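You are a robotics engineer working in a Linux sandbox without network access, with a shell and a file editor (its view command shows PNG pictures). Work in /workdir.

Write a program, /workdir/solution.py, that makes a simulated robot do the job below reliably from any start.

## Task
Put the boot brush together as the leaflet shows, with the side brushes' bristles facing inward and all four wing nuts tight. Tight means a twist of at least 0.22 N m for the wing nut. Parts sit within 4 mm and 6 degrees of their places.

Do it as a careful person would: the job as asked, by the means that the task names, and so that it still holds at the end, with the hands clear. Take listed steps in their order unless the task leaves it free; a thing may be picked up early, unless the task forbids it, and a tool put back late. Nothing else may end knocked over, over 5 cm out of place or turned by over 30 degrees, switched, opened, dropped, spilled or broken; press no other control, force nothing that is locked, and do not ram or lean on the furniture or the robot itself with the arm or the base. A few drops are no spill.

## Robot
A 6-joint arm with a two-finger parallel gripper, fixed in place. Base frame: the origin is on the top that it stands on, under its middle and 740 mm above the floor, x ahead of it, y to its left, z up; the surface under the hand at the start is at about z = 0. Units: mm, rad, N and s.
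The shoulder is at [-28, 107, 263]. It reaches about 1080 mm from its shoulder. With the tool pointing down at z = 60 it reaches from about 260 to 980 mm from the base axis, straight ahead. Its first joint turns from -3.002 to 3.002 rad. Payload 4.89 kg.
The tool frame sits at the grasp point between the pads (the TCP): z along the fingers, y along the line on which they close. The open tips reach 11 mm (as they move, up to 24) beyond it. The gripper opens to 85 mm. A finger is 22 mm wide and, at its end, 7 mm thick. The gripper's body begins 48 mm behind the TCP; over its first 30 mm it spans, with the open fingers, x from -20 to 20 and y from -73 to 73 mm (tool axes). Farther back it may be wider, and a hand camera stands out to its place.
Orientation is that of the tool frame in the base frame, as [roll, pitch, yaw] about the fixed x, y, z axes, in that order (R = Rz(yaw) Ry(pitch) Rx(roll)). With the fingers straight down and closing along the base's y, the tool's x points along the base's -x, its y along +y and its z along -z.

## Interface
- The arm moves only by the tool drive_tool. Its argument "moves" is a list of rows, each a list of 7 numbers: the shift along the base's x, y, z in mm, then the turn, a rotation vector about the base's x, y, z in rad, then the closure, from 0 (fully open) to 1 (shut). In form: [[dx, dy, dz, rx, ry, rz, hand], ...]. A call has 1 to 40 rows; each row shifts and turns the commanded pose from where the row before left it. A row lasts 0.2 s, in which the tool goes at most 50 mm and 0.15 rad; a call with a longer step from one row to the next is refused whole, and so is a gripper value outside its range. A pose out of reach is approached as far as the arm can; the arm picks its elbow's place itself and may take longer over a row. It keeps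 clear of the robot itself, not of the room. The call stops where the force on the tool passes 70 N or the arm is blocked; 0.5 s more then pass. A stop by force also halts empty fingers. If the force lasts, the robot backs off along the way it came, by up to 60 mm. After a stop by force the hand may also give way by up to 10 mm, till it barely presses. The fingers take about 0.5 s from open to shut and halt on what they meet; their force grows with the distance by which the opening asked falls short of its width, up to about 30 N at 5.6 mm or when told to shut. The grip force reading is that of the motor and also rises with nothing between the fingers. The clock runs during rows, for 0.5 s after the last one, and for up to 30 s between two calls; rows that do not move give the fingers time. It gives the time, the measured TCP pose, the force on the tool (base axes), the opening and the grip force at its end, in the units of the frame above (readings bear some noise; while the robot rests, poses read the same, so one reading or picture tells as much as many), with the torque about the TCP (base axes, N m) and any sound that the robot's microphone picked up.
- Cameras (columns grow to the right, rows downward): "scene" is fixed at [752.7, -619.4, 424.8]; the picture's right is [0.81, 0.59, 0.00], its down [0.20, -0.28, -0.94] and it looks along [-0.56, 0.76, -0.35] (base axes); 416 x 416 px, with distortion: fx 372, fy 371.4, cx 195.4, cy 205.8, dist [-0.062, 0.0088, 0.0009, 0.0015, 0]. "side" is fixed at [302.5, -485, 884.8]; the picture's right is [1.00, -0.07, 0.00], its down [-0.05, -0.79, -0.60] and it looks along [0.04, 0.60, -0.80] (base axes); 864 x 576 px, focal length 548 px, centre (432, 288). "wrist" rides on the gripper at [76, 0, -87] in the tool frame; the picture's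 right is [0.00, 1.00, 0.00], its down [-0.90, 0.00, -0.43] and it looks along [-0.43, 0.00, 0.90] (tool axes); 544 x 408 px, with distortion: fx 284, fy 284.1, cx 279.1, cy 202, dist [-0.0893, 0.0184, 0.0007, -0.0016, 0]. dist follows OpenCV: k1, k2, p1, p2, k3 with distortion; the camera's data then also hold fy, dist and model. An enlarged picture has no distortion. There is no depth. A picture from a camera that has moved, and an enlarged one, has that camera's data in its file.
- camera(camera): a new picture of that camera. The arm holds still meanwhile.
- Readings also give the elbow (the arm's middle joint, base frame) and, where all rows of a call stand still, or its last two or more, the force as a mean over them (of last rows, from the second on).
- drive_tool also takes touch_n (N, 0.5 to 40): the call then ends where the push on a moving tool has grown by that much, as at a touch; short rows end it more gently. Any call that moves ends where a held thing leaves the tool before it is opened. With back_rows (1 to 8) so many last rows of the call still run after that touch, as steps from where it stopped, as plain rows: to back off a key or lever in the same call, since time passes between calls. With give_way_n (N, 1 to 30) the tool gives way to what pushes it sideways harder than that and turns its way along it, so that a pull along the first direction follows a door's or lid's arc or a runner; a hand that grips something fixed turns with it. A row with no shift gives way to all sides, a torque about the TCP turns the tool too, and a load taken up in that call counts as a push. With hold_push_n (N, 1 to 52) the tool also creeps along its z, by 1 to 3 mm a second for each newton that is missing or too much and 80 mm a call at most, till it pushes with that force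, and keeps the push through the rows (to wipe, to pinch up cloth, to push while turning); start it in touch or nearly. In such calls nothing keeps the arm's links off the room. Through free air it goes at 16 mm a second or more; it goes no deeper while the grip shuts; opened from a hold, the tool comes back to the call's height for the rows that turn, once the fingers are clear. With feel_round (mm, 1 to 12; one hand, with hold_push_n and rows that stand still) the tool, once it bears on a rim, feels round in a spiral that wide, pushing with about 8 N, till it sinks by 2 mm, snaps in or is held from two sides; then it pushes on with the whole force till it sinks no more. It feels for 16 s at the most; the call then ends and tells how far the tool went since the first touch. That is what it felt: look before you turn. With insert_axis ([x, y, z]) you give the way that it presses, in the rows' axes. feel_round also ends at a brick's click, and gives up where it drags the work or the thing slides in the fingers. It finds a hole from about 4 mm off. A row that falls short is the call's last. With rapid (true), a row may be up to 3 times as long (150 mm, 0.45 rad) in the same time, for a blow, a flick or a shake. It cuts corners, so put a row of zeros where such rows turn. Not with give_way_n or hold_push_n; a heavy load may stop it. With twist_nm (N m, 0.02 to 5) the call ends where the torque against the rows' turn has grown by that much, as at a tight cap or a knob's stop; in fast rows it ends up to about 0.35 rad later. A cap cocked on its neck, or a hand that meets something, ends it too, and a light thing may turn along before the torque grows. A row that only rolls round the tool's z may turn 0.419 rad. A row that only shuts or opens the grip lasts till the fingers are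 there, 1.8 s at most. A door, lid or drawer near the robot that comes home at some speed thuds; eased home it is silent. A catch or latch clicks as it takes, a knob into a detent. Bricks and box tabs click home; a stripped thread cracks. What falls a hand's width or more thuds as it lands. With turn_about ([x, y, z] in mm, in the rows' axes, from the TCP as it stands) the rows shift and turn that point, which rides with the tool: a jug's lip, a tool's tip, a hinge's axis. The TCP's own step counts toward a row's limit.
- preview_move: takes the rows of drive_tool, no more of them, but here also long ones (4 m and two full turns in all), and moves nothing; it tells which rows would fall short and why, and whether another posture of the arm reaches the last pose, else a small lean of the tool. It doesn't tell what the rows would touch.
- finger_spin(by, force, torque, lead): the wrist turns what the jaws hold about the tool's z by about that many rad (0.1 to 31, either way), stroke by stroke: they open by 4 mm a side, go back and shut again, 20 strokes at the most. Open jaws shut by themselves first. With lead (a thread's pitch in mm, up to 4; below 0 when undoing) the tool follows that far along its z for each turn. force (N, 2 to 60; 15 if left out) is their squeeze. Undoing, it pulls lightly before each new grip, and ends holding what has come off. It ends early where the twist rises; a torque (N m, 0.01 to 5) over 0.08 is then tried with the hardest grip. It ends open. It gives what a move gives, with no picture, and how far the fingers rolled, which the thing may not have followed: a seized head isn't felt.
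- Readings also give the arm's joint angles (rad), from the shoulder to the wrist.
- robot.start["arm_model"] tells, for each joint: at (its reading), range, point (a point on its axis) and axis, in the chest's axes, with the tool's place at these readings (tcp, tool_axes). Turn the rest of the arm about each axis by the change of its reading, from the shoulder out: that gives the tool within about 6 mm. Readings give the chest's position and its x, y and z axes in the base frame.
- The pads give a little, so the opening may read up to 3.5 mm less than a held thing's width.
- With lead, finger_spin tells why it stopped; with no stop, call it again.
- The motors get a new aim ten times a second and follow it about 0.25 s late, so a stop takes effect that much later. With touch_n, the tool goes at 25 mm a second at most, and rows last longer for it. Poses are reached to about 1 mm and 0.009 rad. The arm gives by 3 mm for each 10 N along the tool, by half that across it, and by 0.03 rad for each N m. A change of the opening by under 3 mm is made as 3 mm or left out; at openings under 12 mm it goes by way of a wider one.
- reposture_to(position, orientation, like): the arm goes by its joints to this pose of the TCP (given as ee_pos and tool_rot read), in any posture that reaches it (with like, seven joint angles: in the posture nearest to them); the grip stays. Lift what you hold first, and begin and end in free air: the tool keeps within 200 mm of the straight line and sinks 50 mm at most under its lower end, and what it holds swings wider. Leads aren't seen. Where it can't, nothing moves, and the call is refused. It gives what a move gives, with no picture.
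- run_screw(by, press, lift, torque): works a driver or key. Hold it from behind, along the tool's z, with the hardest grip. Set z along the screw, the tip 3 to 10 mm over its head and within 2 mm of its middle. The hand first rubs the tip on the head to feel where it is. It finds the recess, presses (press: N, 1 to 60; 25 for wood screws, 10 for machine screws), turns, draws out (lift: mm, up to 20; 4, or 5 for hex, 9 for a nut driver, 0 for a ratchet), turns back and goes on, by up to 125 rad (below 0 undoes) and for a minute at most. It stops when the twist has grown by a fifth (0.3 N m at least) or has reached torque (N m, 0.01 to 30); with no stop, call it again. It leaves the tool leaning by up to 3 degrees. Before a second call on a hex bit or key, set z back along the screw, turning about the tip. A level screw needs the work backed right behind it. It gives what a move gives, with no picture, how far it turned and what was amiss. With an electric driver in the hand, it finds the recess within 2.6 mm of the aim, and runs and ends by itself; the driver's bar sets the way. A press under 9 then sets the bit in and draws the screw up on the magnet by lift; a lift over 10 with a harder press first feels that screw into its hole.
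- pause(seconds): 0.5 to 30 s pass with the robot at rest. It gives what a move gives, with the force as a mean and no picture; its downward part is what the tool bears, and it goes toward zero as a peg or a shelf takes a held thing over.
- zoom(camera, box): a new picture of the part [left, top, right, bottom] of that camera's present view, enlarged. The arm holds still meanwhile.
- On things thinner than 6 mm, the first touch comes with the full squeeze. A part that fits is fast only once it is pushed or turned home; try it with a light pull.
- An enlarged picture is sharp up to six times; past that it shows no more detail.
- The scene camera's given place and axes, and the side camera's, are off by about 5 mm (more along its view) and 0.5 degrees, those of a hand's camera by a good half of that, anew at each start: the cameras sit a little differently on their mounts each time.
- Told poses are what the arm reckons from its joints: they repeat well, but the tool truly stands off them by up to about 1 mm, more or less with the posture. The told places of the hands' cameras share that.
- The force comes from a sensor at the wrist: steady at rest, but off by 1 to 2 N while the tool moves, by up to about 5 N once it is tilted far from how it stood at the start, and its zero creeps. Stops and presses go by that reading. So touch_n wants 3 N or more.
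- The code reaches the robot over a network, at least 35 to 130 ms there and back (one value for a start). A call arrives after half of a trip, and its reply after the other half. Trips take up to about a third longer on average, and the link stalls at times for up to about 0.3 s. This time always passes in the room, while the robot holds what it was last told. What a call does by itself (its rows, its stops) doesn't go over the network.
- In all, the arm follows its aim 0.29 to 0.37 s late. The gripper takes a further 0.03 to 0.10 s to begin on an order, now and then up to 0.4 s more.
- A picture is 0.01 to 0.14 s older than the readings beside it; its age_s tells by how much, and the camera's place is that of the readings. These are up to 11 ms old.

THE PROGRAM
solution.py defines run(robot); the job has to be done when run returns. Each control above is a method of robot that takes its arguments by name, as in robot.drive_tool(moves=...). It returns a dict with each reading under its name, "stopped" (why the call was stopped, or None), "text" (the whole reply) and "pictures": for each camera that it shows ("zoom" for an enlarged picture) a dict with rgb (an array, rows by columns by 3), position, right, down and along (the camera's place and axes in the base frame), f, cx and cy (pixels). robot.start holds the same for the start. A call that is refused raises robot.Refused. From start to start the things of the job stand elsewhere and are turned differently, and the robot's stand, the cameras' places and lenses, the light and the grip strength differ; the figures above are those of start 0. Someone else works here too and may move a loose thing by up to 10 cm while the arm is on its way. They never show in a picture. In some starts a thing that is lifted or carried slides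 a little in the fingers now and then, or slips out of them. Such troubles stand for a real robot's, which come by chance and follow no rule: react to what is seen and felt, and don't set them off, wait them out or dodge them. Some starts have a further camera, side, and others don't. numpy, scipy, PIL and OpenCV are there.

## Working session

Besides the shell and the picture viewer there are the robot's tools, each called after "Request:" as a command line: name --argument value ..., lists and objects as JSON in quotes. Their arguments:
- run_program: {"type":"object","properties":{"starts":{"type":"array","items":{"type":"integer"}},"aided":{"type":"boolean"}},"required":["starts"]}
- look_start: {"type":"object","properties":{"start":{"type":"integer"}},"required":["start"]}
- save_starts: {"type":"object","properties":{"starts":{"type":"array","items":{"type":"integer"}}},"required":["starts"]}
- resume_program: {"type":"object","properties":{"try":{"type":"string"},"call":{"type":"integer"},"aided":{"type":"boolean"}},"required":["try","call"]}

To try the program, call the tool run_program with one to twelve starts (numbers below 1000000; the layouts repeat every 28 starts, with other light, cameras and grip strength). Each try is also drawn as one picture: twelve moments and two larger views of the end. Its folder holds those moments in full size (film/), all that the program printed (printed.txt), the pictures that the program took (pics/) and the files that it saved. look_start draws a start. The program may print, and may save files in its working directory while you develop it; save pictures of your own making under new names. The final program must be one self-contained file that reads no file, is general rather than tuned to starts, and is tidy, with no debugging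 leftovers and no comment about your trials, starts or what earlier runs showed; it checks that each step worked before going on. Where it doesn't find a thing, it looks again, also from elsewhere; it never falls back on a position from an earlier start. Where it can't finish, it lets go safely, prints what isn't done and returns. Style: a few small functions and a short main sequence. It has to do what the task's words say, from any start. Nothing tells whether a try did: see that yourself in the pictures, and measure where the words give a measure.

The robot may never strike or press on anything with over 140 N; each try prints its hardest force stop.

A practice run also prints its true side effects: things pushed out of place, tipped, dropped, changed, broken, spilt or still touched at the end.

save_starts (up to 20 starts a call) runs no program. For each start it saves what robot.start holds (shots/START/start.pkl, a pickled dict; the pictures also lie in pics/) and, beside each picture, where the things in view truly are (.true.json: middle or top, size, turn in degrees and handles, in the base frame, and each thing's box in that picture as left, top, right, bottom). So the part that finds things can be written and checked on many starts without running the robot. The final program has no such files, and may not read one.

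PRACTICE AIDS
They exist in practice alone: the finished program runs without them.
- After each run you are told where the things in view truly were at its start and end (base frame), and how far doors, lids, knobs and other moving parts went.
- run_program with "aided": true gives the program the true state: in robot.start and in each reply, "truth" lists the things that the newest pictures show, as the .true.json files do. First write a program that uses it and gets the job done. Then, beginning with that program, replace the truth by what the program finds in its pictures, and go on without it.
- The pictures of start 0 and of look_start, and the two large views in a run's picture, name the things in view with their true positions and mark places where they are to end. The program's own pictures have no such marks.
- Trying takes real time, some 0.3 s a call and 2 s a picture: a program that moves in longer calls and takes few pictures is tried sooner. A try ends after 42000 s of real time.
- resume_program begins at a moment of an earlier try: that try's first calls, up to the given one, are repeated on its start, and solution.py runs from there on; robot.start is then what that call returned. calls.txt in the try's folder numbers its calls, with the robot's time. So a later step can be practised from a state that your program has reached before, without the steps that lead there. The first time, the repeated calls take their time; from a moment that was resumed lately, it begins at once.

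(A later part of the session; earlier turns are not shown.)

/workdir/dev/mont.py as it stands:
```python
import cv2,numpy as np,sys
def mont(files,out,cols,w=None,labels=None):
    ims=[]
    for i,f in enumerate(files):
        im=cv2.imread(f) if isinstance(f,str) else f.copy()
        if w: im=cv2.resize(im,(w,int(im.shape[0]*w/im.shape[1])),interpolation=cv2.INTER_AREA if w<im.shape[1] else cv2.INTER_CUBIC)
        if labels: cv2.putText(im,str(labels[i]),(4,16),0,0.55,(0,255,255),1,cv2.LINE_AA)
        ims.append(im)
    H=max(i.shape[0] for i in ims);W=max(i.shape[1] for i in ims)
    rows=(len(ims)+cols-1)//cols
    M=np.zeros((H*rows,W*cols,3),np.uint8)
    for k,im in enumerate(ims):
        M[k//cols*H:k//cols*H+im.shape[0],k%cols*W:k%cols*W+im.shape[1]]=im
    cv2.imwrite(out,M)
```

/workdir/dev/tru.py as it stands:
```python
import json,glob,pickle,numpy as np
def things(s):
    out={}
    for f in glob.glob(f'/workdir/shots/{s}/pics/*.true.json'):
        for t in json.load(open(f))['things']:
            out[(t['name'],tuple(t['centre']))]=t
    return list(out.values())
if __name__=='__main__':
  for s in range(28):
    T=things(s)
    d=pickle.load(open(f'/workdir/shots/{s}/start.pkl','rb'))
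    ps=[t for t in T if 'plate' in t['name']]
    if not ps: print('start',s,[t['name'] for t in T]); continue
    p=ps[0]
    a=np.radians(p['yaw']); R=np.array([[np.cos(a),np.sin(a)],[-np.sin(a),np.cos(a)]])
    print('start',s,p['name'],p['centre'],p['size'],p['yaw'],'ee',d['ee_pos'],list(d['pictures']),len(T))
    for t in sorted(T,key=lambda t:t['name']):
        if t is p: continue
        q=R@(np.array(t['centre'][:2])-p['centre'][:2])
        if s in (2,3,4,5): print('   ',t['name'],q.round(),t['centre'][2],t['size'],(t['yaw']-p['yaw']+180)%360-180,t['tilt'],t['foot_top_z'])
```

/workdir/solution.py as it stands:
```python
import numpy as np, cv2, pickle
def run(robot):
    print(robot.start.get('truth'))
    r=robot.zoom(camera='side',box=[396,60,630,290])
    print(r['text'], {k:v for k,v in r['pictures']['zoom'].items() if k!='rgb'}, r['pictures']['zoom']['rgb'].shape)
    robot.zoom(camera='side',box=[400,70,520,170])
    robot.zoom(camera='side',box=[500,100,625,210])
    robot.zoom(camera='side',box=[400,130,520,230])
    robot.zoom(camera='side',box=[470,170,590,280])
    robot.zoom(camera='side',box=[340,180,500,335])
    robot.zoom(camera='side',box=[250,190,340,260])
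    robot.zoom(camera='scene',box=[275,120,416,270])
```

Request:
run_program --starts '[0]' --aided true

```text
start 0: the program ran to its end; ended at 1 s after 8 calls; force stops 0; side effects: none; picture: runs/003_start0/film.png
truly, at the start (base frame, mm): mud scraper bar middle [456.0, -25.0, 29.0], turned -45.0 degrees; sole brush middle [224.0, 125.0, 28.0], turned -45.0 degrees; sole brush middle [41.0, 288.0, 28.0], turned -45.0 degrees; sole brush middle [387.0, -139.0, 26.0], turned -90.0 degrees; spacer rail middle [216.0, 385.0, 24.0], turned -45.0 degrees; side brush middle [159.0, 442.0, 32.0], turned -45.0 degrees; top bar middle [160.0, 529.0, 15.0], turned -47.0 degrees; spacer rail middle [484.0, 117.0, 24.0], turned -45.0 degrees; side brush middle [541.0, 60.0, 32.0], turned 135.0 degrees; top bar middle [610.0, -28.0, 15.0], turned -44.0 degrees; wing nut middle [14.0, 417.0, 19.0], turned 45.0 degrees; wing nut middle [53.0, 378.0, 19.0], turned 45.0 degrees; wing nut middle [92.0, 339.0, 19.0], turned 45.0 degrees; wing nut middle [131.0, 300.0, 19.0], turned 45.0 degrees; boot brush leaflet middle [509.0, 380.0, 133.0], turned -44.0 degrees; boot brush plate middle [329.0, 230.0, 67.0], turned -45.0 degrees
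truly, at the end (base frame, mm): mud scraper bar middle [456.0, -25.0, 29.0], turned -45.0 degrees; sole brush middle [224.0, 125.0, 28.0], turned -45.0 degrees; sole brush middle [41.0, 288.0, 28.0], turned -45.0 degrees; sole brush middle [387.0, -139.0, 26.0], turned -90.0 degrees; spacer rail middle [216.0, 385.0, 24.0], turned -45.0 degrees; side brush middle [159.0, 442.0, 32.0], turned -45.0 degrees; top bar middle [160.0, 529.0, 15.0], turned -47.0 degrees; spacer rail middle [484.0, 117.0, 24.0], turned -45.0 degrees; side brush middle [541.0, 60.0, 32.0], turned 135.0 degrees; top bar middle [610.0, -28.0, 15.0], turned -44.0 degrees; wing nut middle [14.0, 417.0, 19.0], turned 45.0 degrees; wing nut middle [53.0, 378.0, 19.0], turned 45.0 degrees; wing nut middle [92.0, 339.0, 19.0], turned 45.0 degrees; wing nut middle [131.0, 300.0, 19.0], turned 45.0 degrees; boot brush leaflet middle [509.0, 380.0, 133.0], turned -44.0 degrees; boot brush plate middle [329.0, 230.0, 67.0], turned -45.0 degrees
[{'name': 'mud scraper bar', 'centre': [456.0, -25.0, 29.0], 'size': [150.0, 16.0, 40.0], 'yaw': -45.0, 'tilt': 0, 'foot_top_z': [9.0, 49.0]}, {'name': 'sole brush', 'centre': [224.0, 125.0, 28.0], 'size': [234.0, 36.0, 38.0], 'yaw': -45.0, 'tilt': 0, 'foot_top_z': [9.0, 47.0]}, {'name': 'sole brush', 'centre': [41.0, 288.0, 28.0], 'size': [234.0, 36.0, 38.0], 'yaw': -45.0, 'tilt': 0, 'foot_top_z': [9.0, 47.0]}, {'name': 'sole brush', 'centre': [387.0, -139.0, 26.0], 'size': [234.0, 36.0, 38.0], 'yaw': -90.0, 'tilt': 4, 'foot_top_z': [0.0, 52.0]}, {'name': 'spacer rail', 'centre': [216.0, 385.0, 24.0], 'size': [28.0, 136.0, 30.0], 'yaw': -45.0, 'tilt': 0, 'foot_top_z': [9.0, 39.0]}, {'name': 'side brush', 'centre': [159.0, 442.0, 32.0], 'size': [54.0, 136.0, 45.0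], 'yaw': -45.0, 'tilt': 0, 'foot_top_z': [9.0, 54.0]}, {'name': 'top bar', 'centre': [160.0, 529.0, 15.0], 'size': [28.0, 136.0, 12.0], 'yaw': -47.0, 'tilt': 0, 'foot_top_z': [9.0, 21.0]}, {'name': 'spacer rail', 'centre': [484.0, 117.0, 24.0], 'size': [28.0, 136.0, 30.0], 'yaw': -45.0, 'tilt': 0, 'foot_top_z': [9.0, 39.0]}, {'name': 'side brush', 'centre': [541.0, 60.0, 32.0], 'size': [54.0, 136.0, 45.0], 'yaw': 135.0, 'tilt': 0, 'foot_top_z': [9.0, 54.0]}, {'name': 'top bar', 'centre': [610.0, -28.0, 15.0], 'size': [28.0, 136.0, 12.0], 'yaw': -44.0, 'tilt': 0, 'foot_top_z': [9.0, 21.0]}, {'name': 'wing nut', 'centre': [14.0, 417.0, 19.0], 'size': [42.0, 17.0, 21.0], 'yaw': 45.0, 'tilt': 0, 'foot_top_z': [9.0, 30.0]}, {'name': 'wing nut', 'centre': [53.0, 378.0, 19.0], 'size': [42.0, 17.0, 21.0], 'yaw': 45.0, 'tilt': 0, 'foot_top_z': [9.0, 30.0]}, {'name': 'wing nut', 'centre': [92.0, 339.0, 19.0], 'size': [42.0, 17.0, 21.0], 'yaw': 45.0, 'tilt': 0, 'foot_top_z': [9.0, 30.0]}, {'name': 'wing nut', 'centre': [131.0, 300.0, 19.0], 'size': [42.0, 17.0, 21.0], 'yaw': 45.0, 'tilt': 0, 'foot_top_z': [9.0, 30.0]}, {'name': 'boot brush leaflet', 'centre': [509.0, 380.0, 133.0], 'size': [420.0, 193.0, 265.0], 'yaw': -44.0, 'tilt': 0, 'foot_top_z': [0.0, 265.0]}, {'name': 'boot brush plate', 'centre': [329.0, 230.0, 67.0], 'size': [270.0, 174.0, 117.0], 'yaw': -45.0, 'tilt': 0, 'foot_top_z': [9.0, 126.0]}]
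2.50 times; it has an f, cx and cy of its own {'position': array([ 302.5, -485. ,  884.8]), 'right': array([ 0.9976, -0.0689,  0.    ]), 'down': array([-0.0549, -0.7947, -0.6045]), 'along': array([ 0.0416,  0.6031, -0.7966]), 'f': 1373.0, 'cx': 229.1, 'cy': 571.0, 'age_s': 0.045} (576, 864, 3)
```

```bash
cd /workdir; ls -R runs | head -50; cat runs/003_start0/calls.txt
```

```text
runs:
003_start0

runs/003_start0:
calls.txt
film
film.png
pics
printed.txt
solution.py

runs/003_start0/film:
00_0s.png
01_0s.png
02_0s.png
03_0s.png
04_0s.png
05_0s.png
06_1s.png
07_1s.png
08_1s.png
09_1s.png
10_1s.png
11_1s.png

runs/003_start0/pics:
000_scene.json
000_scene.png
000_side.json
000_side.png
000_wrist.json
000_wrist.png
001_zoom.json
001_zoom.png
002_zoom.json
002_zoom.png
003_zoom.json
003_zoom.png
004_zoom.json
004_zoom.png
005_zoom.json
005_zoom.png
006_zoom.json
006_zoom.png
007_zoom.json
007_zoom.png
008_zoom.json
008_zoom.png
1 0.1 s zoom
2 0.2 s zoom
3 0.3 s zoom
4 0.5 s zoom
5 0.6 s zoom
6 0.7 s zoom
7 0.8 s zoom
8 0.9 s zoom
```

View /workdir/runs/003_start0/pics/001_zoom.png

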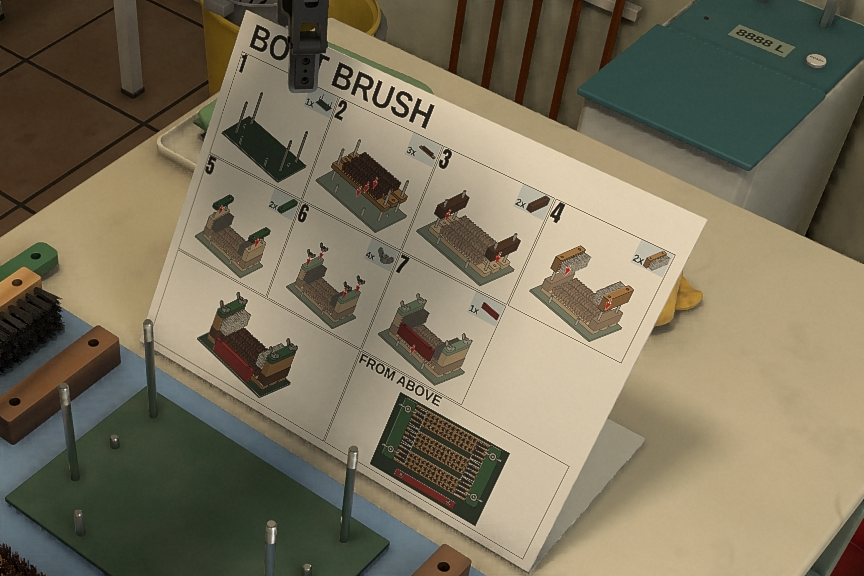

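View /workdir/runs/003_start0/pics/006_zoom.png

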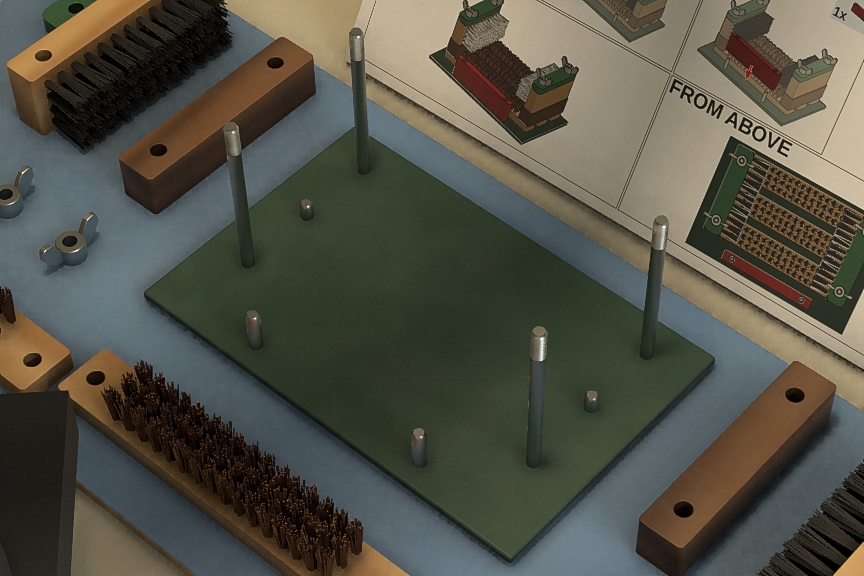

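```bash
cd /workdir; cat > dev/lib0.py <<'E'
import numpy as np, cv2, pickle, json
from scipy.spatial.transform import Rotation as Rot
def down(h, lean=0.0):
    """Tool axes with fingers down; the camera looks towards heading h."""
    return Rot.from_euler('z',h).as_matrix()@Rot.from_euler('y',-lean).as_matrix()@np.diag([-1.,1,-1])
class Arm:
    def __init__(s,robot):
        s.robot=robot; s.hand=0.0; s.take(robot.start); s.shots=[]
    def take(s,r):
        s.last=r
        s.p=np.array(r['ee_pos'],float); s.R=Rot.from_euler('xyz',r['tool_rot']).as_matrix()
        return r
    def drive(s,rows,**kw):
        return s.take(s.robot.drive_tool(moves=[[float(v) for v in r] for r in rows],**kw))
    def move(s,p,R=None,step=40,turn=0.14,**kw):
        d=np.array(p,float)-s.p
        w=Rot.from_matrix(R@s.R.T).as_rotvec() if R is not None else np.zeros(3)
        n=int(max(1,np.ceil(np.linalg.norm(d)/step),np.ceil(np.linalg.norm(w)/turn)))
        left=n
        while left>0:
            k=min(left,40); left-=k
            r=s.drive([[*(d/n),*(w/n),s.hand]]*k,**kw)
            if r['stopped']: break
        return r
    def grip(s,h,n=1):
        s.hand=h
        return s.drive([[0]*6+[h]]*n)
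    def shot(s,tag,box=None,cam='wrist'):
        r=s.robot.camera(camera=cam) if box is None else s.robot.zoom(camera=cam,box=[int(b) for b in box])
        pic=list(r['pictures'].values())[0]
        s.shots.append(dict(tag=tag,pic=pic,p=s.p.copy(),R=s.R.copy(),truth=r.get('truth'),q=s.last['joint angles']))
        return pic
    def save(s):
        pickle.dump(s.shots,open('shots.pkl','wb'))
def project(pic,P):
    P=np.atleast_2d(P)-pic['position']
    x=P@pic['right']/(P@pic['along']); y=P@pic['down']/(P@pic['along'])
    if 'dist' in pic:
        k1,k2,p1,p2,k3=pic['dist']; r2=x*x+y*y; g=1+k1*r2+k2*r2*r2
        x,y=x*g+2*p1*x*y+p2*(r2+2*x*x),y*g+p1*(r2+2*y*y)+2*p2*x*y
    return np.c_[pic['cx']+pic['f']*x,pic['cy']+pic.get('fy',pic['f'])*y]
def box_at(pic,P,zoom):
    u,v=project(pic,P)[0]; H,W=pic['rgb'].shape[:2]
    w,h=W/zoom/2,H/zoom/2
    u=np.clip(u,w,W-w); v=np.clip(v,h,H-h)
    return [u-w,v-h,u+w,v+h]
E
cat > dev/e1.py <<'E'
def run(robot):
    a=Arm(robot)
    c=np.array([329,230,0.]); yaw=np.radians(-45)
    ex=np.array([np.cos(yaw),np.sin(yaw),0]); ey=np.array([-np.sin(yaw),np.cos(yaw),0]); ez=np.array([0,0,1.])
    W=lambda x,y,z:c+x*ex+y*ey+z*ez
    def go(p,R):
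        r=a.move(p,R); print('err',(a.p-p).round(2),Rot.from_matrix(R@a.R.T).as_rotvec().round(4),r['stopped'],r['clock'],r['joint angles'],list(r.get('pictures',{})))
        return r
    r=a.move(a.p+[0,0,60]); print(r['text'])
    go(W(0,0,380),down(yaw+np.pi/2)); pic=a.shot('leaf')
    go(W(0,-30,280),down(yaw+np.pi/2,0.6)); pic=a.shot('leaf')
    for x in (-130,0,130):
        for z,y in ((190,235),(90,185)):
            a.shot('leafz',box_at(pic,W(21+x,y,z),2.6))
    go(W(0,0,300),down(yaw+np.pi/2,-0.44)); pic=a.shot('top')
    for k,h in enumerate((0,np.pi/2,np.pi)):
        go(W(0,0,200),down(yaw+h)); pic=a.shot('plate')
        for x in (-100,100):
            for y in (-20,70):
                a.shot('stud',box_at(pic,W(x,y,70),2.5))
    go(W(-190,-91,150),down(yaw+np.pi/2)); 
    go(W(-190,-91,70),down(yaw+np.pi/2)); pic=a.shot('nut'); a.shot('nutz',box_at(pic,W(-190,-91,19),4))
    go(W(-190,-91,70),down(yaw+np.pi)); pic=a.shot('nut'); a.shot('nutz',box_at(pic,W(-190,-91,19),4));a.shot('nutz',box_at(pic,W(-300,-91,19),6))
    go(W(-190,-91,150),down(yaw+np.pi)); pic=a.shot('nut')
    go(W(-230,30,150),down(yaw+np.pi/2)); pic=a.shot('rail')
    go(W(-230,30,120),down(yaw+np.pi)); pic=a.shot('rail')
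    a.save()
E
cat dev/lib0.py dev/e1.py > solution.py
```

```text
(no output)
```

Request:
run_program --starts '[0]' --aided true

```text
start 0: the program ran to its end; ended at 36 s after 45 calls; force stops 0; side effects: none; picture: runs/004_start0/film.png
truly, at the start (base frame, mm): mud scraper bar middle [456.0, -25.0, 29.0], turned -45.0 degrees; sole brush middle [224.0, 125.0, 28.0], turned -45.0 degrees; sole brush middle [41.0, 288.0, 28.0], turned -45.0 degrees; sole brush middle [387.0, -139.0, 26.0], turned -90.0 degrees; spacer rail middle [216.0, 385.0, 24.0], turned -45.0 degrees; side brush middle [159.0, 442.0, 32.0], turned -45.0 degrees; top bar middle [160.0, 529.0, 15.0], turned -47.0 degrees; spacer rail middle [484.0, 117.0, 24.0], turned -45.0 degrees; side brush middle [541.0, 60.0, 32.0], turned 135.0 degrees; top bar middle [610.0, -28.0, 15.0], turned -44.0 degrees; wing nut middle [14.0, 417.0, 19.0], turned 45.0 degrees; wing nut middle [53.0, 378.0, 19.0], turned 45.0 degrees; wing nut middle [92.0, 339.0, 19.0], turned 45.0 degrees; wing nut middle [131.0, 300.0, 19.0], turned 45.0 degrees; boot brush leaflet middle [509.0, 380.0, 133.0], turned -44.0 degrees; boot brush plate middle [329.0, 230.0, 67.0], turned -45.0 degrees
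truly, at the end (base frame, mm): mud scraper bar middle [456.0, -25.0, 29.0], turned -45.0 degrees; sole brush middle [224.0, 125.0, 28.0], turned -45.0 degrees; sole brush middle [41.0, 288.0, 28.0], turned -45.0 degrees; sole brush middle [387.0, -139.0, 26.0], turned -90.0 degrees; spacer rail middle [216.0, 385.0, 24.0], turned -45.0 degrees; side brush middle [159.0, 442.0, 32.0], turned -45.0 degrees; top bar middle [160.0, 529.0, 15.0], turned -47.0 degrees; spacer rail middle [484.0, 117.0, 24.0], turned -45.0 degrees; side brush middle [541.0, 60.0, 32.0], turned 135.0 degrees; top bar middle [610.0, -28.0, 15.0], turned -44.0 degrees; wing nut middle [14.0, 417.0, 19.0], turned 45.0 degrees; wing nut middle [53.0, 378.0, 19.0], turned 45.0 degrees; wing nut middle [92.0, 339.0, 19.0], turned 45.0 degrees; wing nut middle [131.0, 300.0, 19.0], turned 45.0 degrees; boot brush plate middle [329.0, 230.0, 67.0], turned -45.0 degrees; blue work board middle [301.0, 201.0, 5.0], turned -45.0 degrees
clock: 1.2
ee_pos: [425.8, 474.3, 349.8]
tool_rot: [-3.142, 0.002, 3.14]
wrist_force: [0.3, -0.1, -0.3]
wrist_torque: [0.02, 0.04, 0.0]
finger_gap: 85.1
grip_force: 0.1
joint angles: [0.689, 0.239, 0.0, 1.548, 1.787, 1.571, 0.689]
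elbow: [132.9, 69.8, 676.1]
joints allow a turn about the tool's z of: [2.269, -3.665]
chest position: [0.1, 0.0, 262.8]
chest axes: [[1.0, 0.0, 0.0], [0.0, 1.0, 0.0], [0.0, 0.0, 1.0]]
err [-0.1  0.4 -0.5] [-0.0061 -0.0004 -0.0022] None 3.3 [0.316, -0.394, 0.0, 2.053, 1.658, 1.566, -0.471] []
err [ 0.51 -0.19  0.2 ] [0.0064 0.0036 0.0047] None 5.2 [-0.143, -0.949, 0.0, 2.697, 2.142, 1.108, -0.833] []
err [0.  0.6 0.1] [ 0.0024 -0.0019  0.0036] None 8.5 [0.428, -0.056, 0.0, 1.96, 1.484, 1.719, -0.321] []
err [0.1 0.5 0.5] [-0.0003 -0.0025 -0.0018] None 11.8 [0.319, -0.199, 0.0, 2.419, 2.217, 1.569, 1.103] []
err [0.  0.5 0.2] [ 0.0025 -0.0031  0.0028] None 15.5 [0.321, -0.199, 0.0, 2.419, 2.218, 1.571, -0.461] []
err [0.2 0.5 0. ] [ 0.0004 -0.0047 -0.0004] None 19.2 [0.319, -0.197, 0.0, 2.417, 2.217, 1.569, -2.037] []
err [-0.4 -0.3  0.1] [-0.0024  0.0047 -0.0052] None 22.9 [0.892, -0.218, 0.0, 2.608, 2.395, 1.573, 0.103] []
err [-0.  -0.5  0.3] [ 0.0024 -0.0047  0.0038] None 24.2 [0.888, 0.127, 0.0, 2.691, 2.813, 1.569, 0.105] []
err [-0.5 -0.1 -0.7] [-0.0003  0.0003 -0.0014] None 27.7 [0.892, 0.133, 0.0, 2.695, 2.827, 1.571, -1.466] []
err [ 0.4 -0.2  0.6] [-0.0025 -0.0003  0.0006] None 29.4 [0.888, -0.216, 0.0, 2.604, 2.389, 1.569, -1.468] []
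err [-0.88  0.25  0.1 ] [-0.0025 -0.0054  0.0018] None 32.7 [0.955, 0.119, 0.0, 2.295, 2.414, 1.566, 0.171] []
err [0.52 0.05 0.6 ] [-0.0004  0.0004 -0.0034] None 36.0 [0.956, 0.194, 0.0, 2.321, 2.515, 1.571, -1.403] []
```

```bash
cd /workdir; ls runs/*/ 
```

```text
runs/003_start0/:
calls.txt
film
film.png
pics
printed.txt
solution.py

runs/004_start0/:
calls.txt
film
film.png
pics
printed.txt
shots.pkl
solution.py
```

```bash
cd /workdir/dev; cat > shots.py <<'E'
import pickle,glob,sys,cv2,numpy as np
from mont import mont
def load(n):
    d=glob.glob(f'/workdir/runs/{int(n):03d}_*')[0]
    return pickle.load(open(d+'/shots.pkl','rb'))
def bgr(s): return cv2.cvtColor(s['pic']['rgb'],cv2.COLOR_RGB2BGR)
if __name__=='__main__':
    S=load(sys.argv[1]); idx=eval(sys.argv[2]); cols=int(sys.argv[3]) if len(sys.argv)>3 else 3
    w=int(sys.argv[4]) if len(sys.argv)>4 else None
    mont([bgr(S[i]) for i in idx],'/workdir/dev/m.png',cols,w,[f"{i} {S[i]['tag']}" for i in idx])
E
python3 shots.py 4 'range(0,9)'; cp m.png m1.png; python3 shots.py 4 '[9,14,19,24,25,26,27,28,30]'
```

```text
(no output)
```

View /workdir/dev/m1.png

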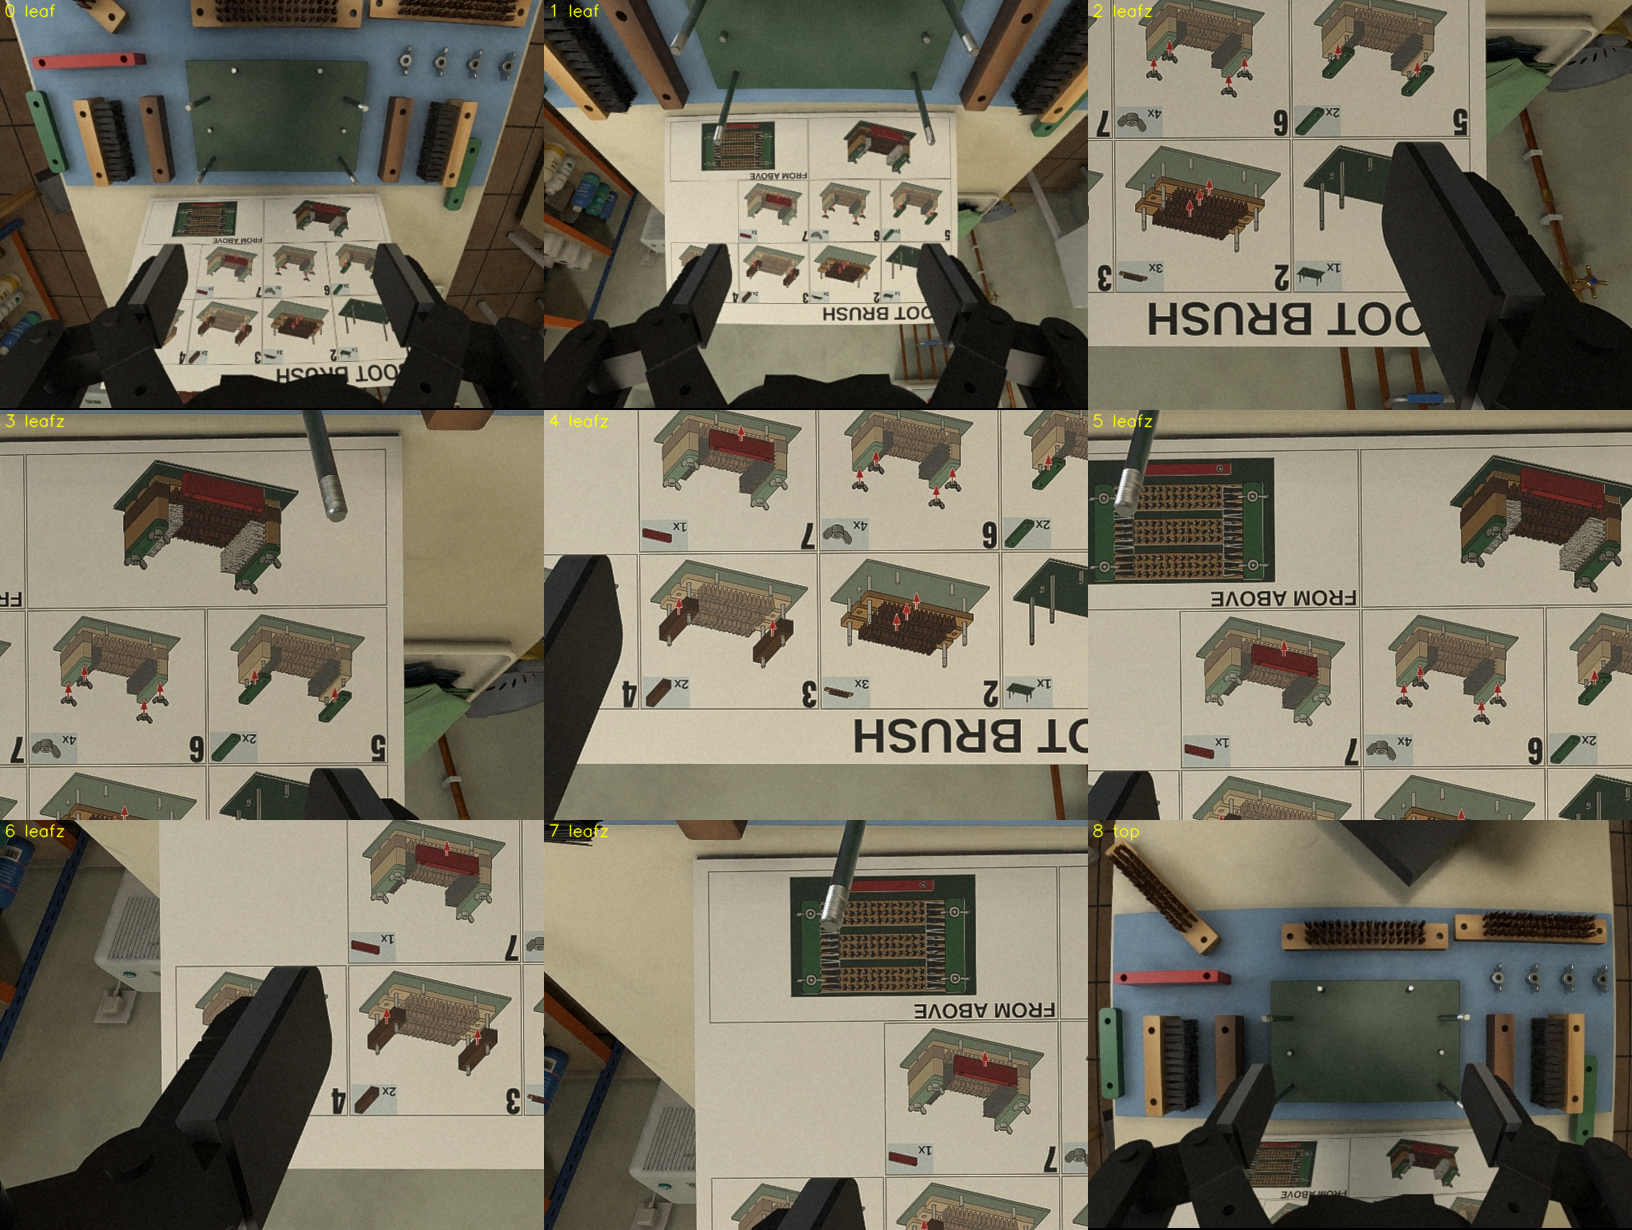

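View /workdir/dev/m.png

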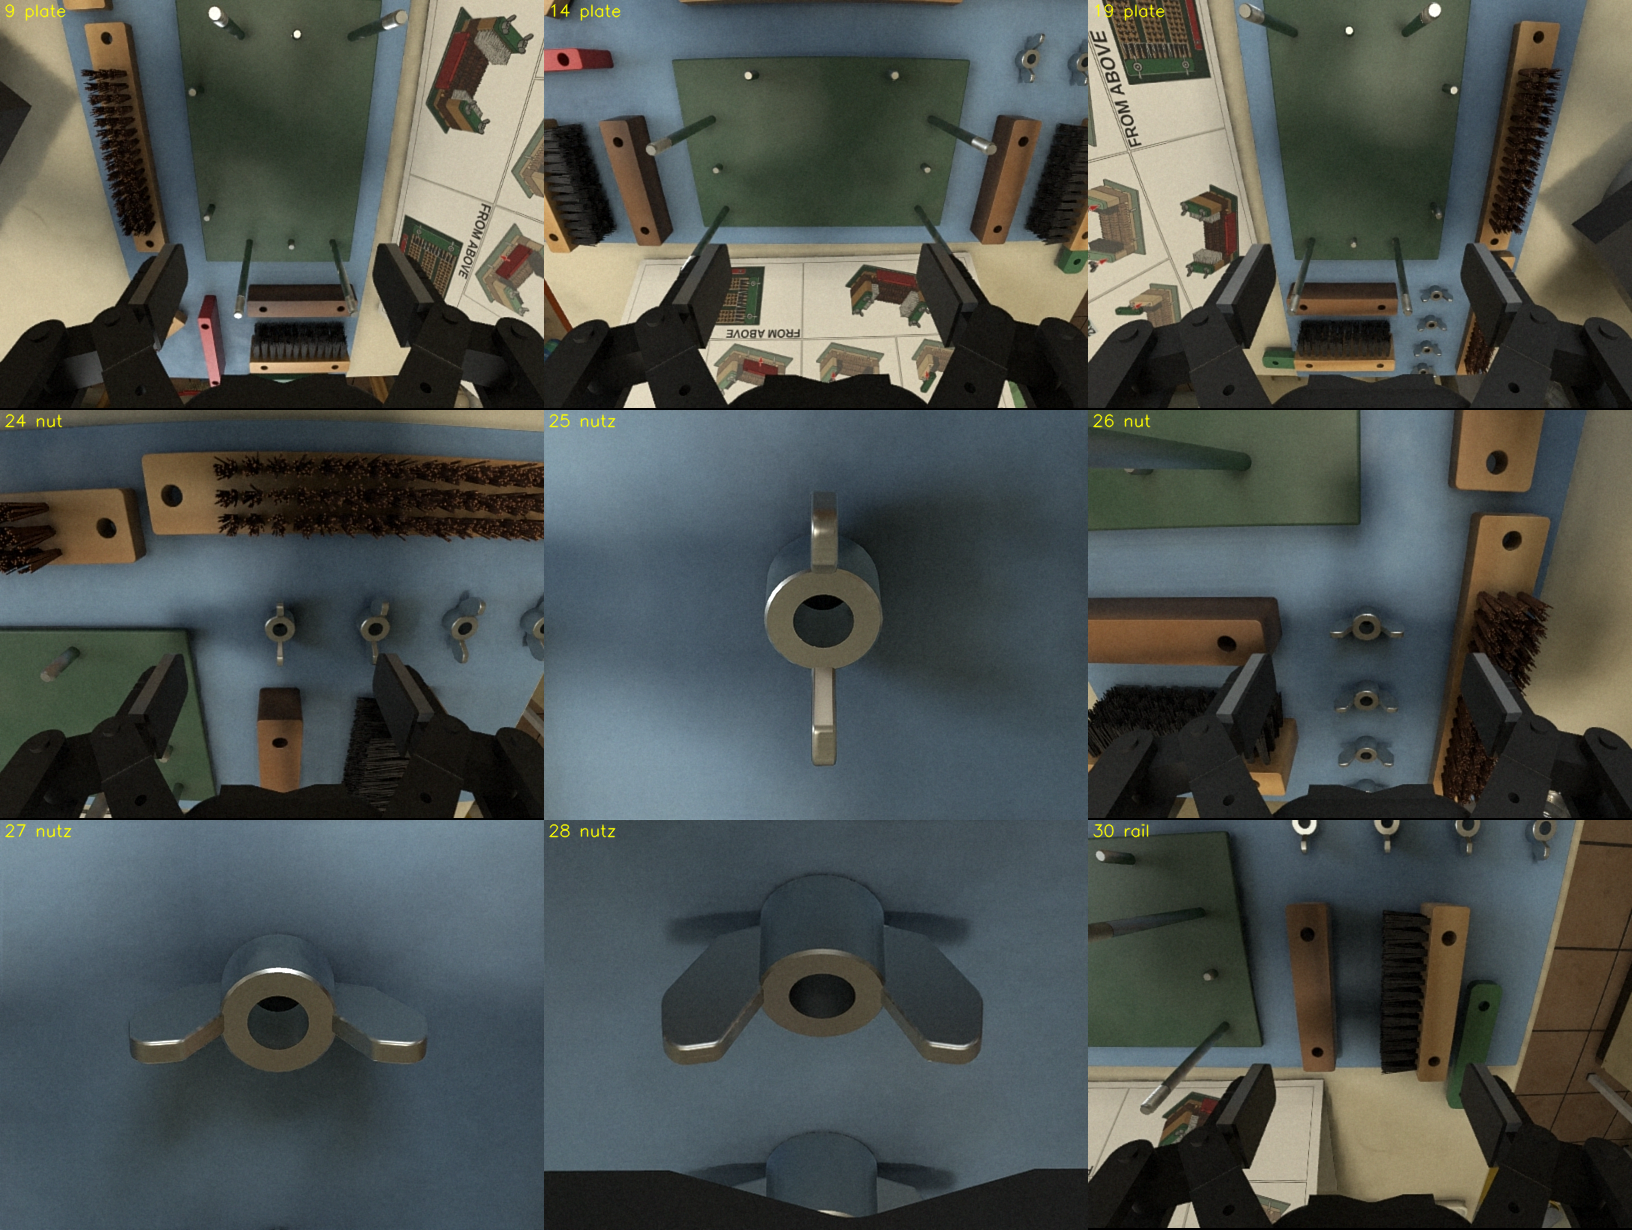

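```bash
cd /workdir/dev; cat > rect.py <<'E'
from lib0 import *
from shots import *
c=np.array([329,230,0.]); yaw=np.radians(-45)
ex=np.array([np.cos(yaw),np.sin(yaw),0]); ey=np.array([-np.sin(yaw),np.cos(yaw),0]); ez=np.array([0,0,1.])
W=lambda x,y,z:c+x*ex+y*ey+z*ez
def rect(pic,o,ax,ay,xr,yr,s,grid=10):
    xs=np.arange(xr[0],xr[1],1/s); ys=np.arange(yr[1],yr[0],-1/s)
    X,Y=np.meshgrid(xs,ys)
    uv=project(pic,o+X.reshape(-1,1)*ax+Y.reshape(-1,1)*ay).astype(np.float32)
    im=cv2.remap(cv2.cvtColor(pic['rgb'],cv2.COLOR_RGB2BGR),uv[:,0].reshape(X.shape)-.5,uv[:,1].reshape(X.shape)-.5,cv2.INTER_CUBIC)
    if grid:
        o2=im.copy()
        for x in np.arange(np.ceil(xr[0]/grid)*grid,xr[1],grid):
            u=int((x-xr[0])*s); cv2.line(o2,(u,0),(u,9999),(0,255,255),1); cv2.putText(im,'%d'%x,(u+1,im.shape[0]-3),0,.33,(0,255,255))
        for y in np.arange(np.ceil(yr[0]/grid)*grid,yr[1],grid):
            v=int((yr[1]-y)*s); cv2.line(o2,(0,v),(9999,v),(0,255,255),1); cv2.putText(im,'%d'%y,(1,v-2),0,.33,(0,255,255))
        im=cv2.addWeighted(im,.8,o2,.2,0)
    return im
def ray(pic,u,v):
    x=(u-pic['cx'])/pic['f']; y=(v-pic['cy'])/pic.get('fy',pic['f'])
    if 'dist' in pic:
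        x,y=cv2.undistortPoints(np.array([[[x,y]]],float),np.eye(3),np.array(pic['dist']))[0,0]
    d=pic['along']+x*pic['right']+y*pic['down']; return pic['position'],d/np.linalg.norm(d)
def tri(rays):
    A=np.zeros((3,3));b=np.zeros(3)
    for o,d in rays:
        M=np.eye(3)-np.outer(d,d);A+=M;b+=M@o
    p=np.linalg.solve(A,b)
    return p,[round(np.linalg.norm(np.cross(p-o,d)),2) for o,d in rays]
def loc(p): return np.array([(p-c)@ex,(p-c)@ey,p[2]]).round(1)
if __name__=='__main__':
    S=load(4)
    a=rect(S[14]['pic'],W(0,0,15),ex,ey,(-150,150),(-110,110),2.6)
    b=rect(S[30]['pic'],W(0,0,39),ex,ey,(-360,-150),(-60,120),3.2)
    d=rect(S[24]['pic'],W(0,0,25),ex,ey,(-260,-80),(-200,-60),4)
    e=rect(S[28]['pic'],W(-300,-91,0),ey,ez,(-30,30),(0,45),12,5)
    mont([a,b,d,e],'m.png',2)
    P=lambda i,u,v:ray(S[i]['pic'],u,v)
    for n,r in dict(stud=[P(9,215,13),P(14,991-544,148),P(19,1407-1088,312)],pin=[P(9,297,34),P(14,927-544,170),P(19,1354-1088,244)],
       pin2=[P(9,192,92),P(14,894-544,75),P(19,1439-1088,216)],pin3=[P(9,207,218),P(14,748-544,75),P(19,1454-1088,90)],stud2=[P(9,238,315),P(14,652-544,149),P(19,1434-1088,10)]).items():
        p,e=tri(r); print(n,loc(p),e)
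E
python3 rect.py
```

```text
stud [-103.8  -32.5  120. ] [np.float64(1.05), np.float64(1.02), np.float64(0.67)]
pin [-103.8   14.9   22.1] [np.float64(0.82), np.float64(0.75), np.float64(1.35)]
pin2 [-59.1 -71.9  38.6] [np.float64(0.55), np.float64(0.29), np.float64(0.66)]
pin3 [ 59.5 -71.8  38.9] [np.float64(1.22), np.float64(0.29), np.float64(1.05)]
stud2 [103.  -32.9 121.7] [np.float64(1.31), np.float64(0.49), np.float64(1.37)]
```

View /workdir/dev/m.png

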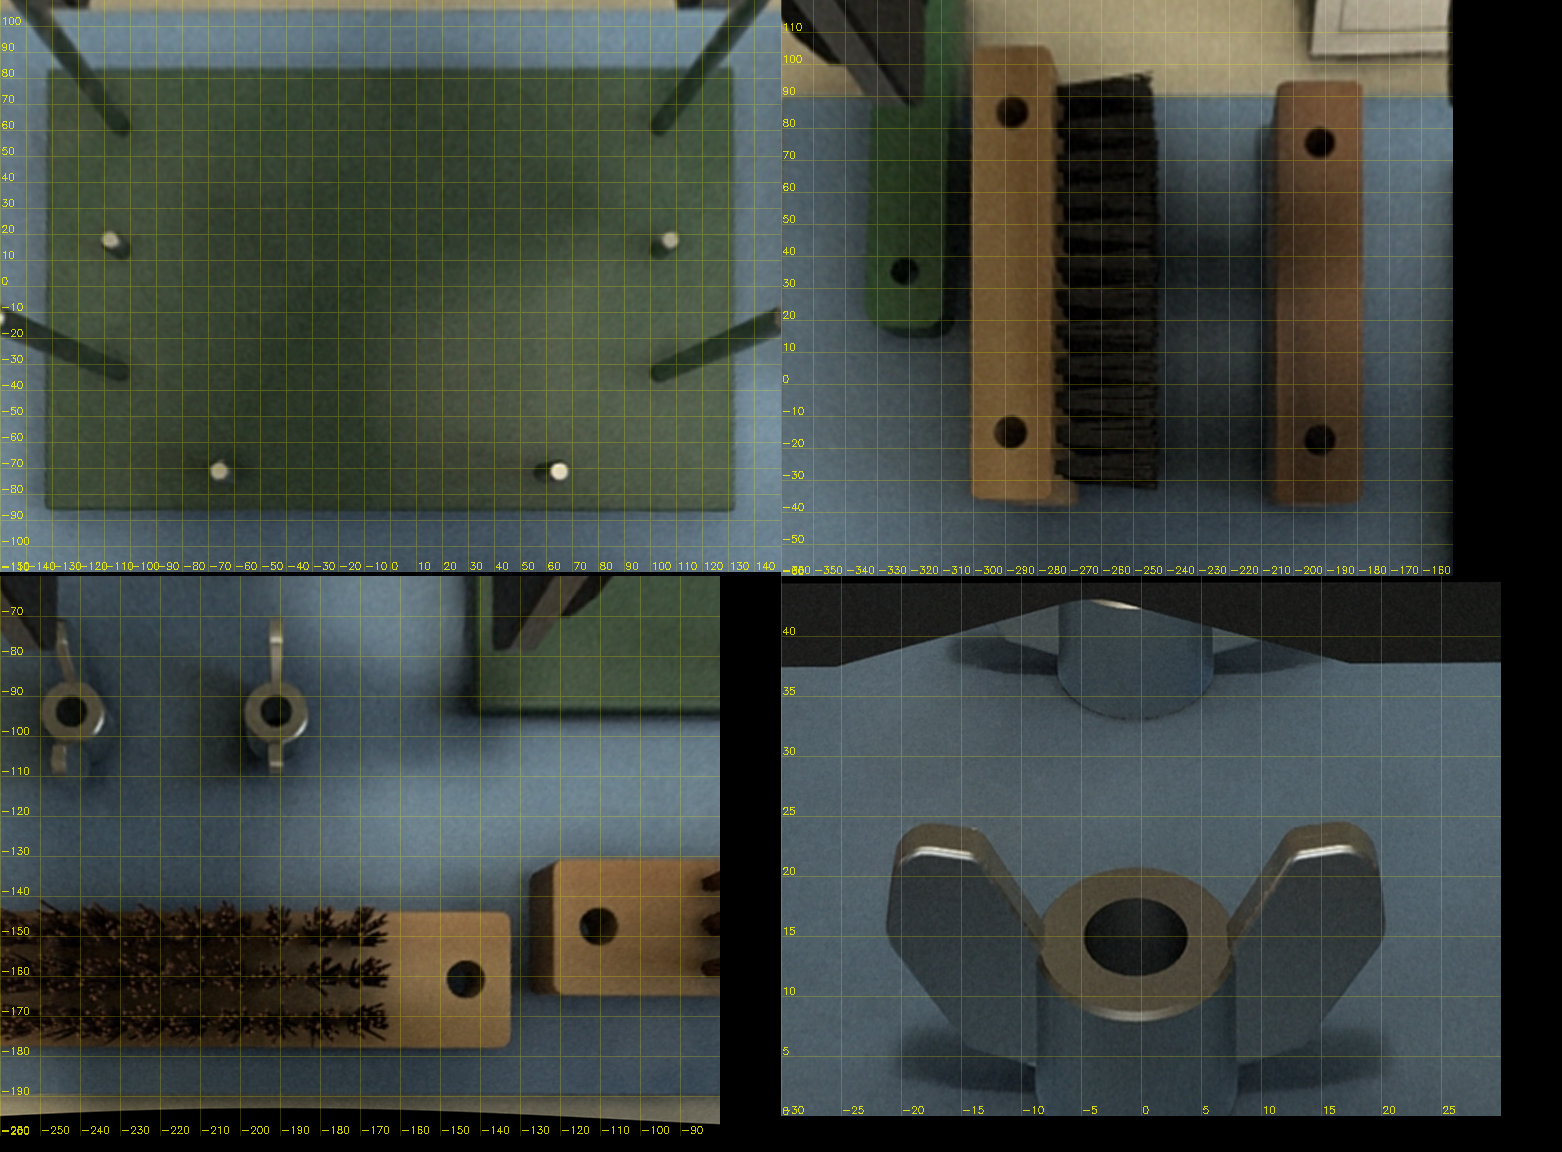

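```bash
cd /workdir/dev; cat > lay.py <<'E'
from tru import *
for s in range(28):
    T=things(s)
    d=pickle.load(open(f'/workdir/shots/{s}/start.pkl','rb'))
    m=d['arm_model']
    so=[t for t in T if t['name']=='sole brush']
    print(s,'j1',m['point'][0],d['chest position'],'sole',[(t['centre'][:2],int(t['yaw']),t['tilt'],int(np.hypot(t['centre'][0]-60,t['centre'][1]))) for t in so],'lying',sum(t['tilt']>45 for t in T if t['name']=='wing nut'),
      'tilt',[(t['name'],t['tilt']) for t in T if t['tilt'] and t['name'] not in('sole brush','wing nut')])
E
python3 lay.py | sed 's/\.0//g'; python3 -c "
from mont import *
S=[3,4,7,9,15,16,17,18,19,20,21,22,23,24,25,26,27]
mont([f'../shots/{s}/pics/000_side.png' for s in S[:9]],'m1.png',3,640,S[:9])
mont([f'../shots/{s}/pics/000_side.png' for s in S[9:]],'m2.png',3,640,S[9:])
"
```

```text
0 j1 [60, 0, 0] [0.1, 0, 262.8] sole [([224, 125], -45, 0, 206), ([41, 288], -45, 0, 288), ([387, -139], -90, 4, 355)] lying 0 tilt []
1 j1 [60, 0, 0] [-0.2, -0, 262.9] sole [([224, 125], -45, 0, 206), ([41, 288], -45, 0, 288), ([347, -114], -53, 16, 308)] lying 2 tilt []
2 j1 [60, 0, 0] [-0.1, -0.2, 262.9] sole [([189, 161], -45, 0, 206), ([6, 324], -45, 0, 328), ([356, -104], -172, 4, 313)] lying 1 tilt []
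3 j1 [60, 0, 0] [-0.1, -0.1, 263] sole [([224, 125], -45, 0, 206), ([41, 288], -45, 0, 288), ([343, -113], -167, 4, 304)] lying 1 tilt []
4 j1 [60, 0, 0] [0.1, 0, 262.9] sole [([224, 125], -45, 0, 206), ([41, 288], -45, 0, 288), ([387, -58], -45, 0, 332)] lying 3 tilt []
5 j1 [60, 0, 0] [-0, -0, 263] sole [([197, -70], -90, 0, 153), ([183, 175], -90, 0, 213), ([136, -339], -126, 5, 347)] lying 4 tilt []
6 j1 [60, 0, 0] [0, -0, 263] sole [([247, -70], -90, 0, 199), ([233, 175], -90, 0, 246), ([152, -311], -67, 5, 324)] lying 3 tilt [('side brush', 7)]
7 j1 [60, 0, 0] [-0, 0, 263] sole [([224, 125], -45, 0, 206), ([41, 288], -45, 0, 288), ([367, -104], 115, 8, 324)] lying 3 tilt []
8 j1 [60, 0, 0] [-0.1, 0.2, 263.1] sole [([224, 125], -45, 0, 206), ([41, 288], -45, 0, 288), ([386, -151], 48, 3, 359)] lying 4 tilt []
9 j1 [60, 0, 0] [-0.1, 0.1, 262.9] sole [([224, 125], -45, 0, 206), ([41, 288], -45, 0, 288), ([374, -155], 22, 3, 350)] lying 1 tilt []
10 j1 [60, 0, 0] [0, -0, 262.9] sole [([224, 125], -45, 0, 206), ([41, 288], -45, 0, 288), ([384, -152], -94, 4, 357)] lying 2 tilt []
11 j1 [60, 0, 0] [0, 0.2, 262.9] sole [([224, 125], -45, 0, 206), ([41, 288], -45, 0, 288), ([385, -109], -55, 13, 342)] lying 2 tilt []
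12 j1 [60, 0, 0] [0, 0.2, 262.9] sole [([224, 125], -45, 0, 206), ([41, 288], -45, 0, 288), ([337, -137], -128, 3, 309)] lying 3 tilt []
13 j1 [60, 0, 0] [0, 0.2, 262.8] sole [([247, -70], -90, 0, 199), ([233, 175], -90, 0, 246), ([198, -347], 63, 7, 373)] lying 1 tilt []
14 j1 [60, 0, 0] [0, 0.2, 262.8] sole [([260, 90], -45, 0, 219), ([76, 253], -45, 0, 253), ([423, -93], -45, 0, 374)] lying 2 tilt []
15 j1 [60, 0, 0] [0, -0, 262.9] sole [([224, 125], -45, 0, 206), ([41, 288], -45, 0, 288), ([372, -133], -179, 4, 339)] lying 2 tilt []
16 j1 [60, 0, 0] [0, 0, 262.9] sole [([224, 125], -45, 0, 206), ([41, 288], -45, 0, 288), ([387, -58], -45, 0, 332)] lying 2 tilt []
17 j1 [60, 0, 0] [-0, 0.1, 263] sole [([366, -16], -45, 0, 306), ([182, 147], -45, 0, 191), ([443, -270], 89, 3, 468)] lying 4 tilt []
18 j1 [60, 0, 0] [0.1, 0.2, 263.1] sole [([247, -70], -90, 0, 199), ([233, 175], -90, 0, 246), ([252, -322], -90, 0, 374)] lying 1 tilt []
19 j1 [60, 0, 0] [0.1, 0, 263.1] sole [([224, 125], -45, 0, 206), ([41, 288], -45, 0, 288), ([426, -70], 126, 0, 372)] lying 0 tilt []
20 j1 [60, 0, 0] [-0.1, -0, 263.1] sole [([224, 125], -45, 0, 206), ([41, 288], -45, 0, 288), ([421, -73], 127, 0, 368)] lying 2 tilt []
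21 j1 [60, 0, 0] [0.1, -0, 263] sole [([224, 125], -45, 0, 206), ([41, 288], -45, 0, 288), ([375, -154], 1, 4, 350)] lying 1 tilt []
22 j1 [60, 0, 0] [0.2, -0, 262.9] sole [([260, 90], -45, 0, 219), ([76, 253], -45, 0, 253), ([393, -173], -170, 3, 375)] lying 3 tilt []
23 j1 [60, 0, 0] [0, -0.1, 262.9] sole [([224, 125], -45, 0, 206), ([41, 288], -45, 0, 288), ([310, -131], -46, 0, 282)] lying 2 tilt []
24 j1 [60, 0, 0] [0.1, -0, 263] sole [([260, 90], -45, 0, 219), ([76, 253], -45, 0, 253), ([416, -158], 1, 5, 389)] lying 3 tilt []
25 j1 [60, 0, 0] [-0.2, -0.1, 263] sole [([260, 90], -45, 0, 219), ([76, 253], -45, 0, 253), ([424, -192], -155, 3, 411)] lying 2 tilt []
26 j1 [60, 0, 0] [0, 0.1, 263] sole [([224, 125], -45, 0, 206), ([41, 288], -45, 0, 288), ([387, -58], -45, 0, 332)] lying 2 tilt []
27 j1 [60, 0, 0] [0.3, 0, 262.9] sole [([224, 125], -45, 0, 206), ([41, 288], -45, 0, 288), ([332, -112], -98, 4, 294)] lying 3 tilt []
```

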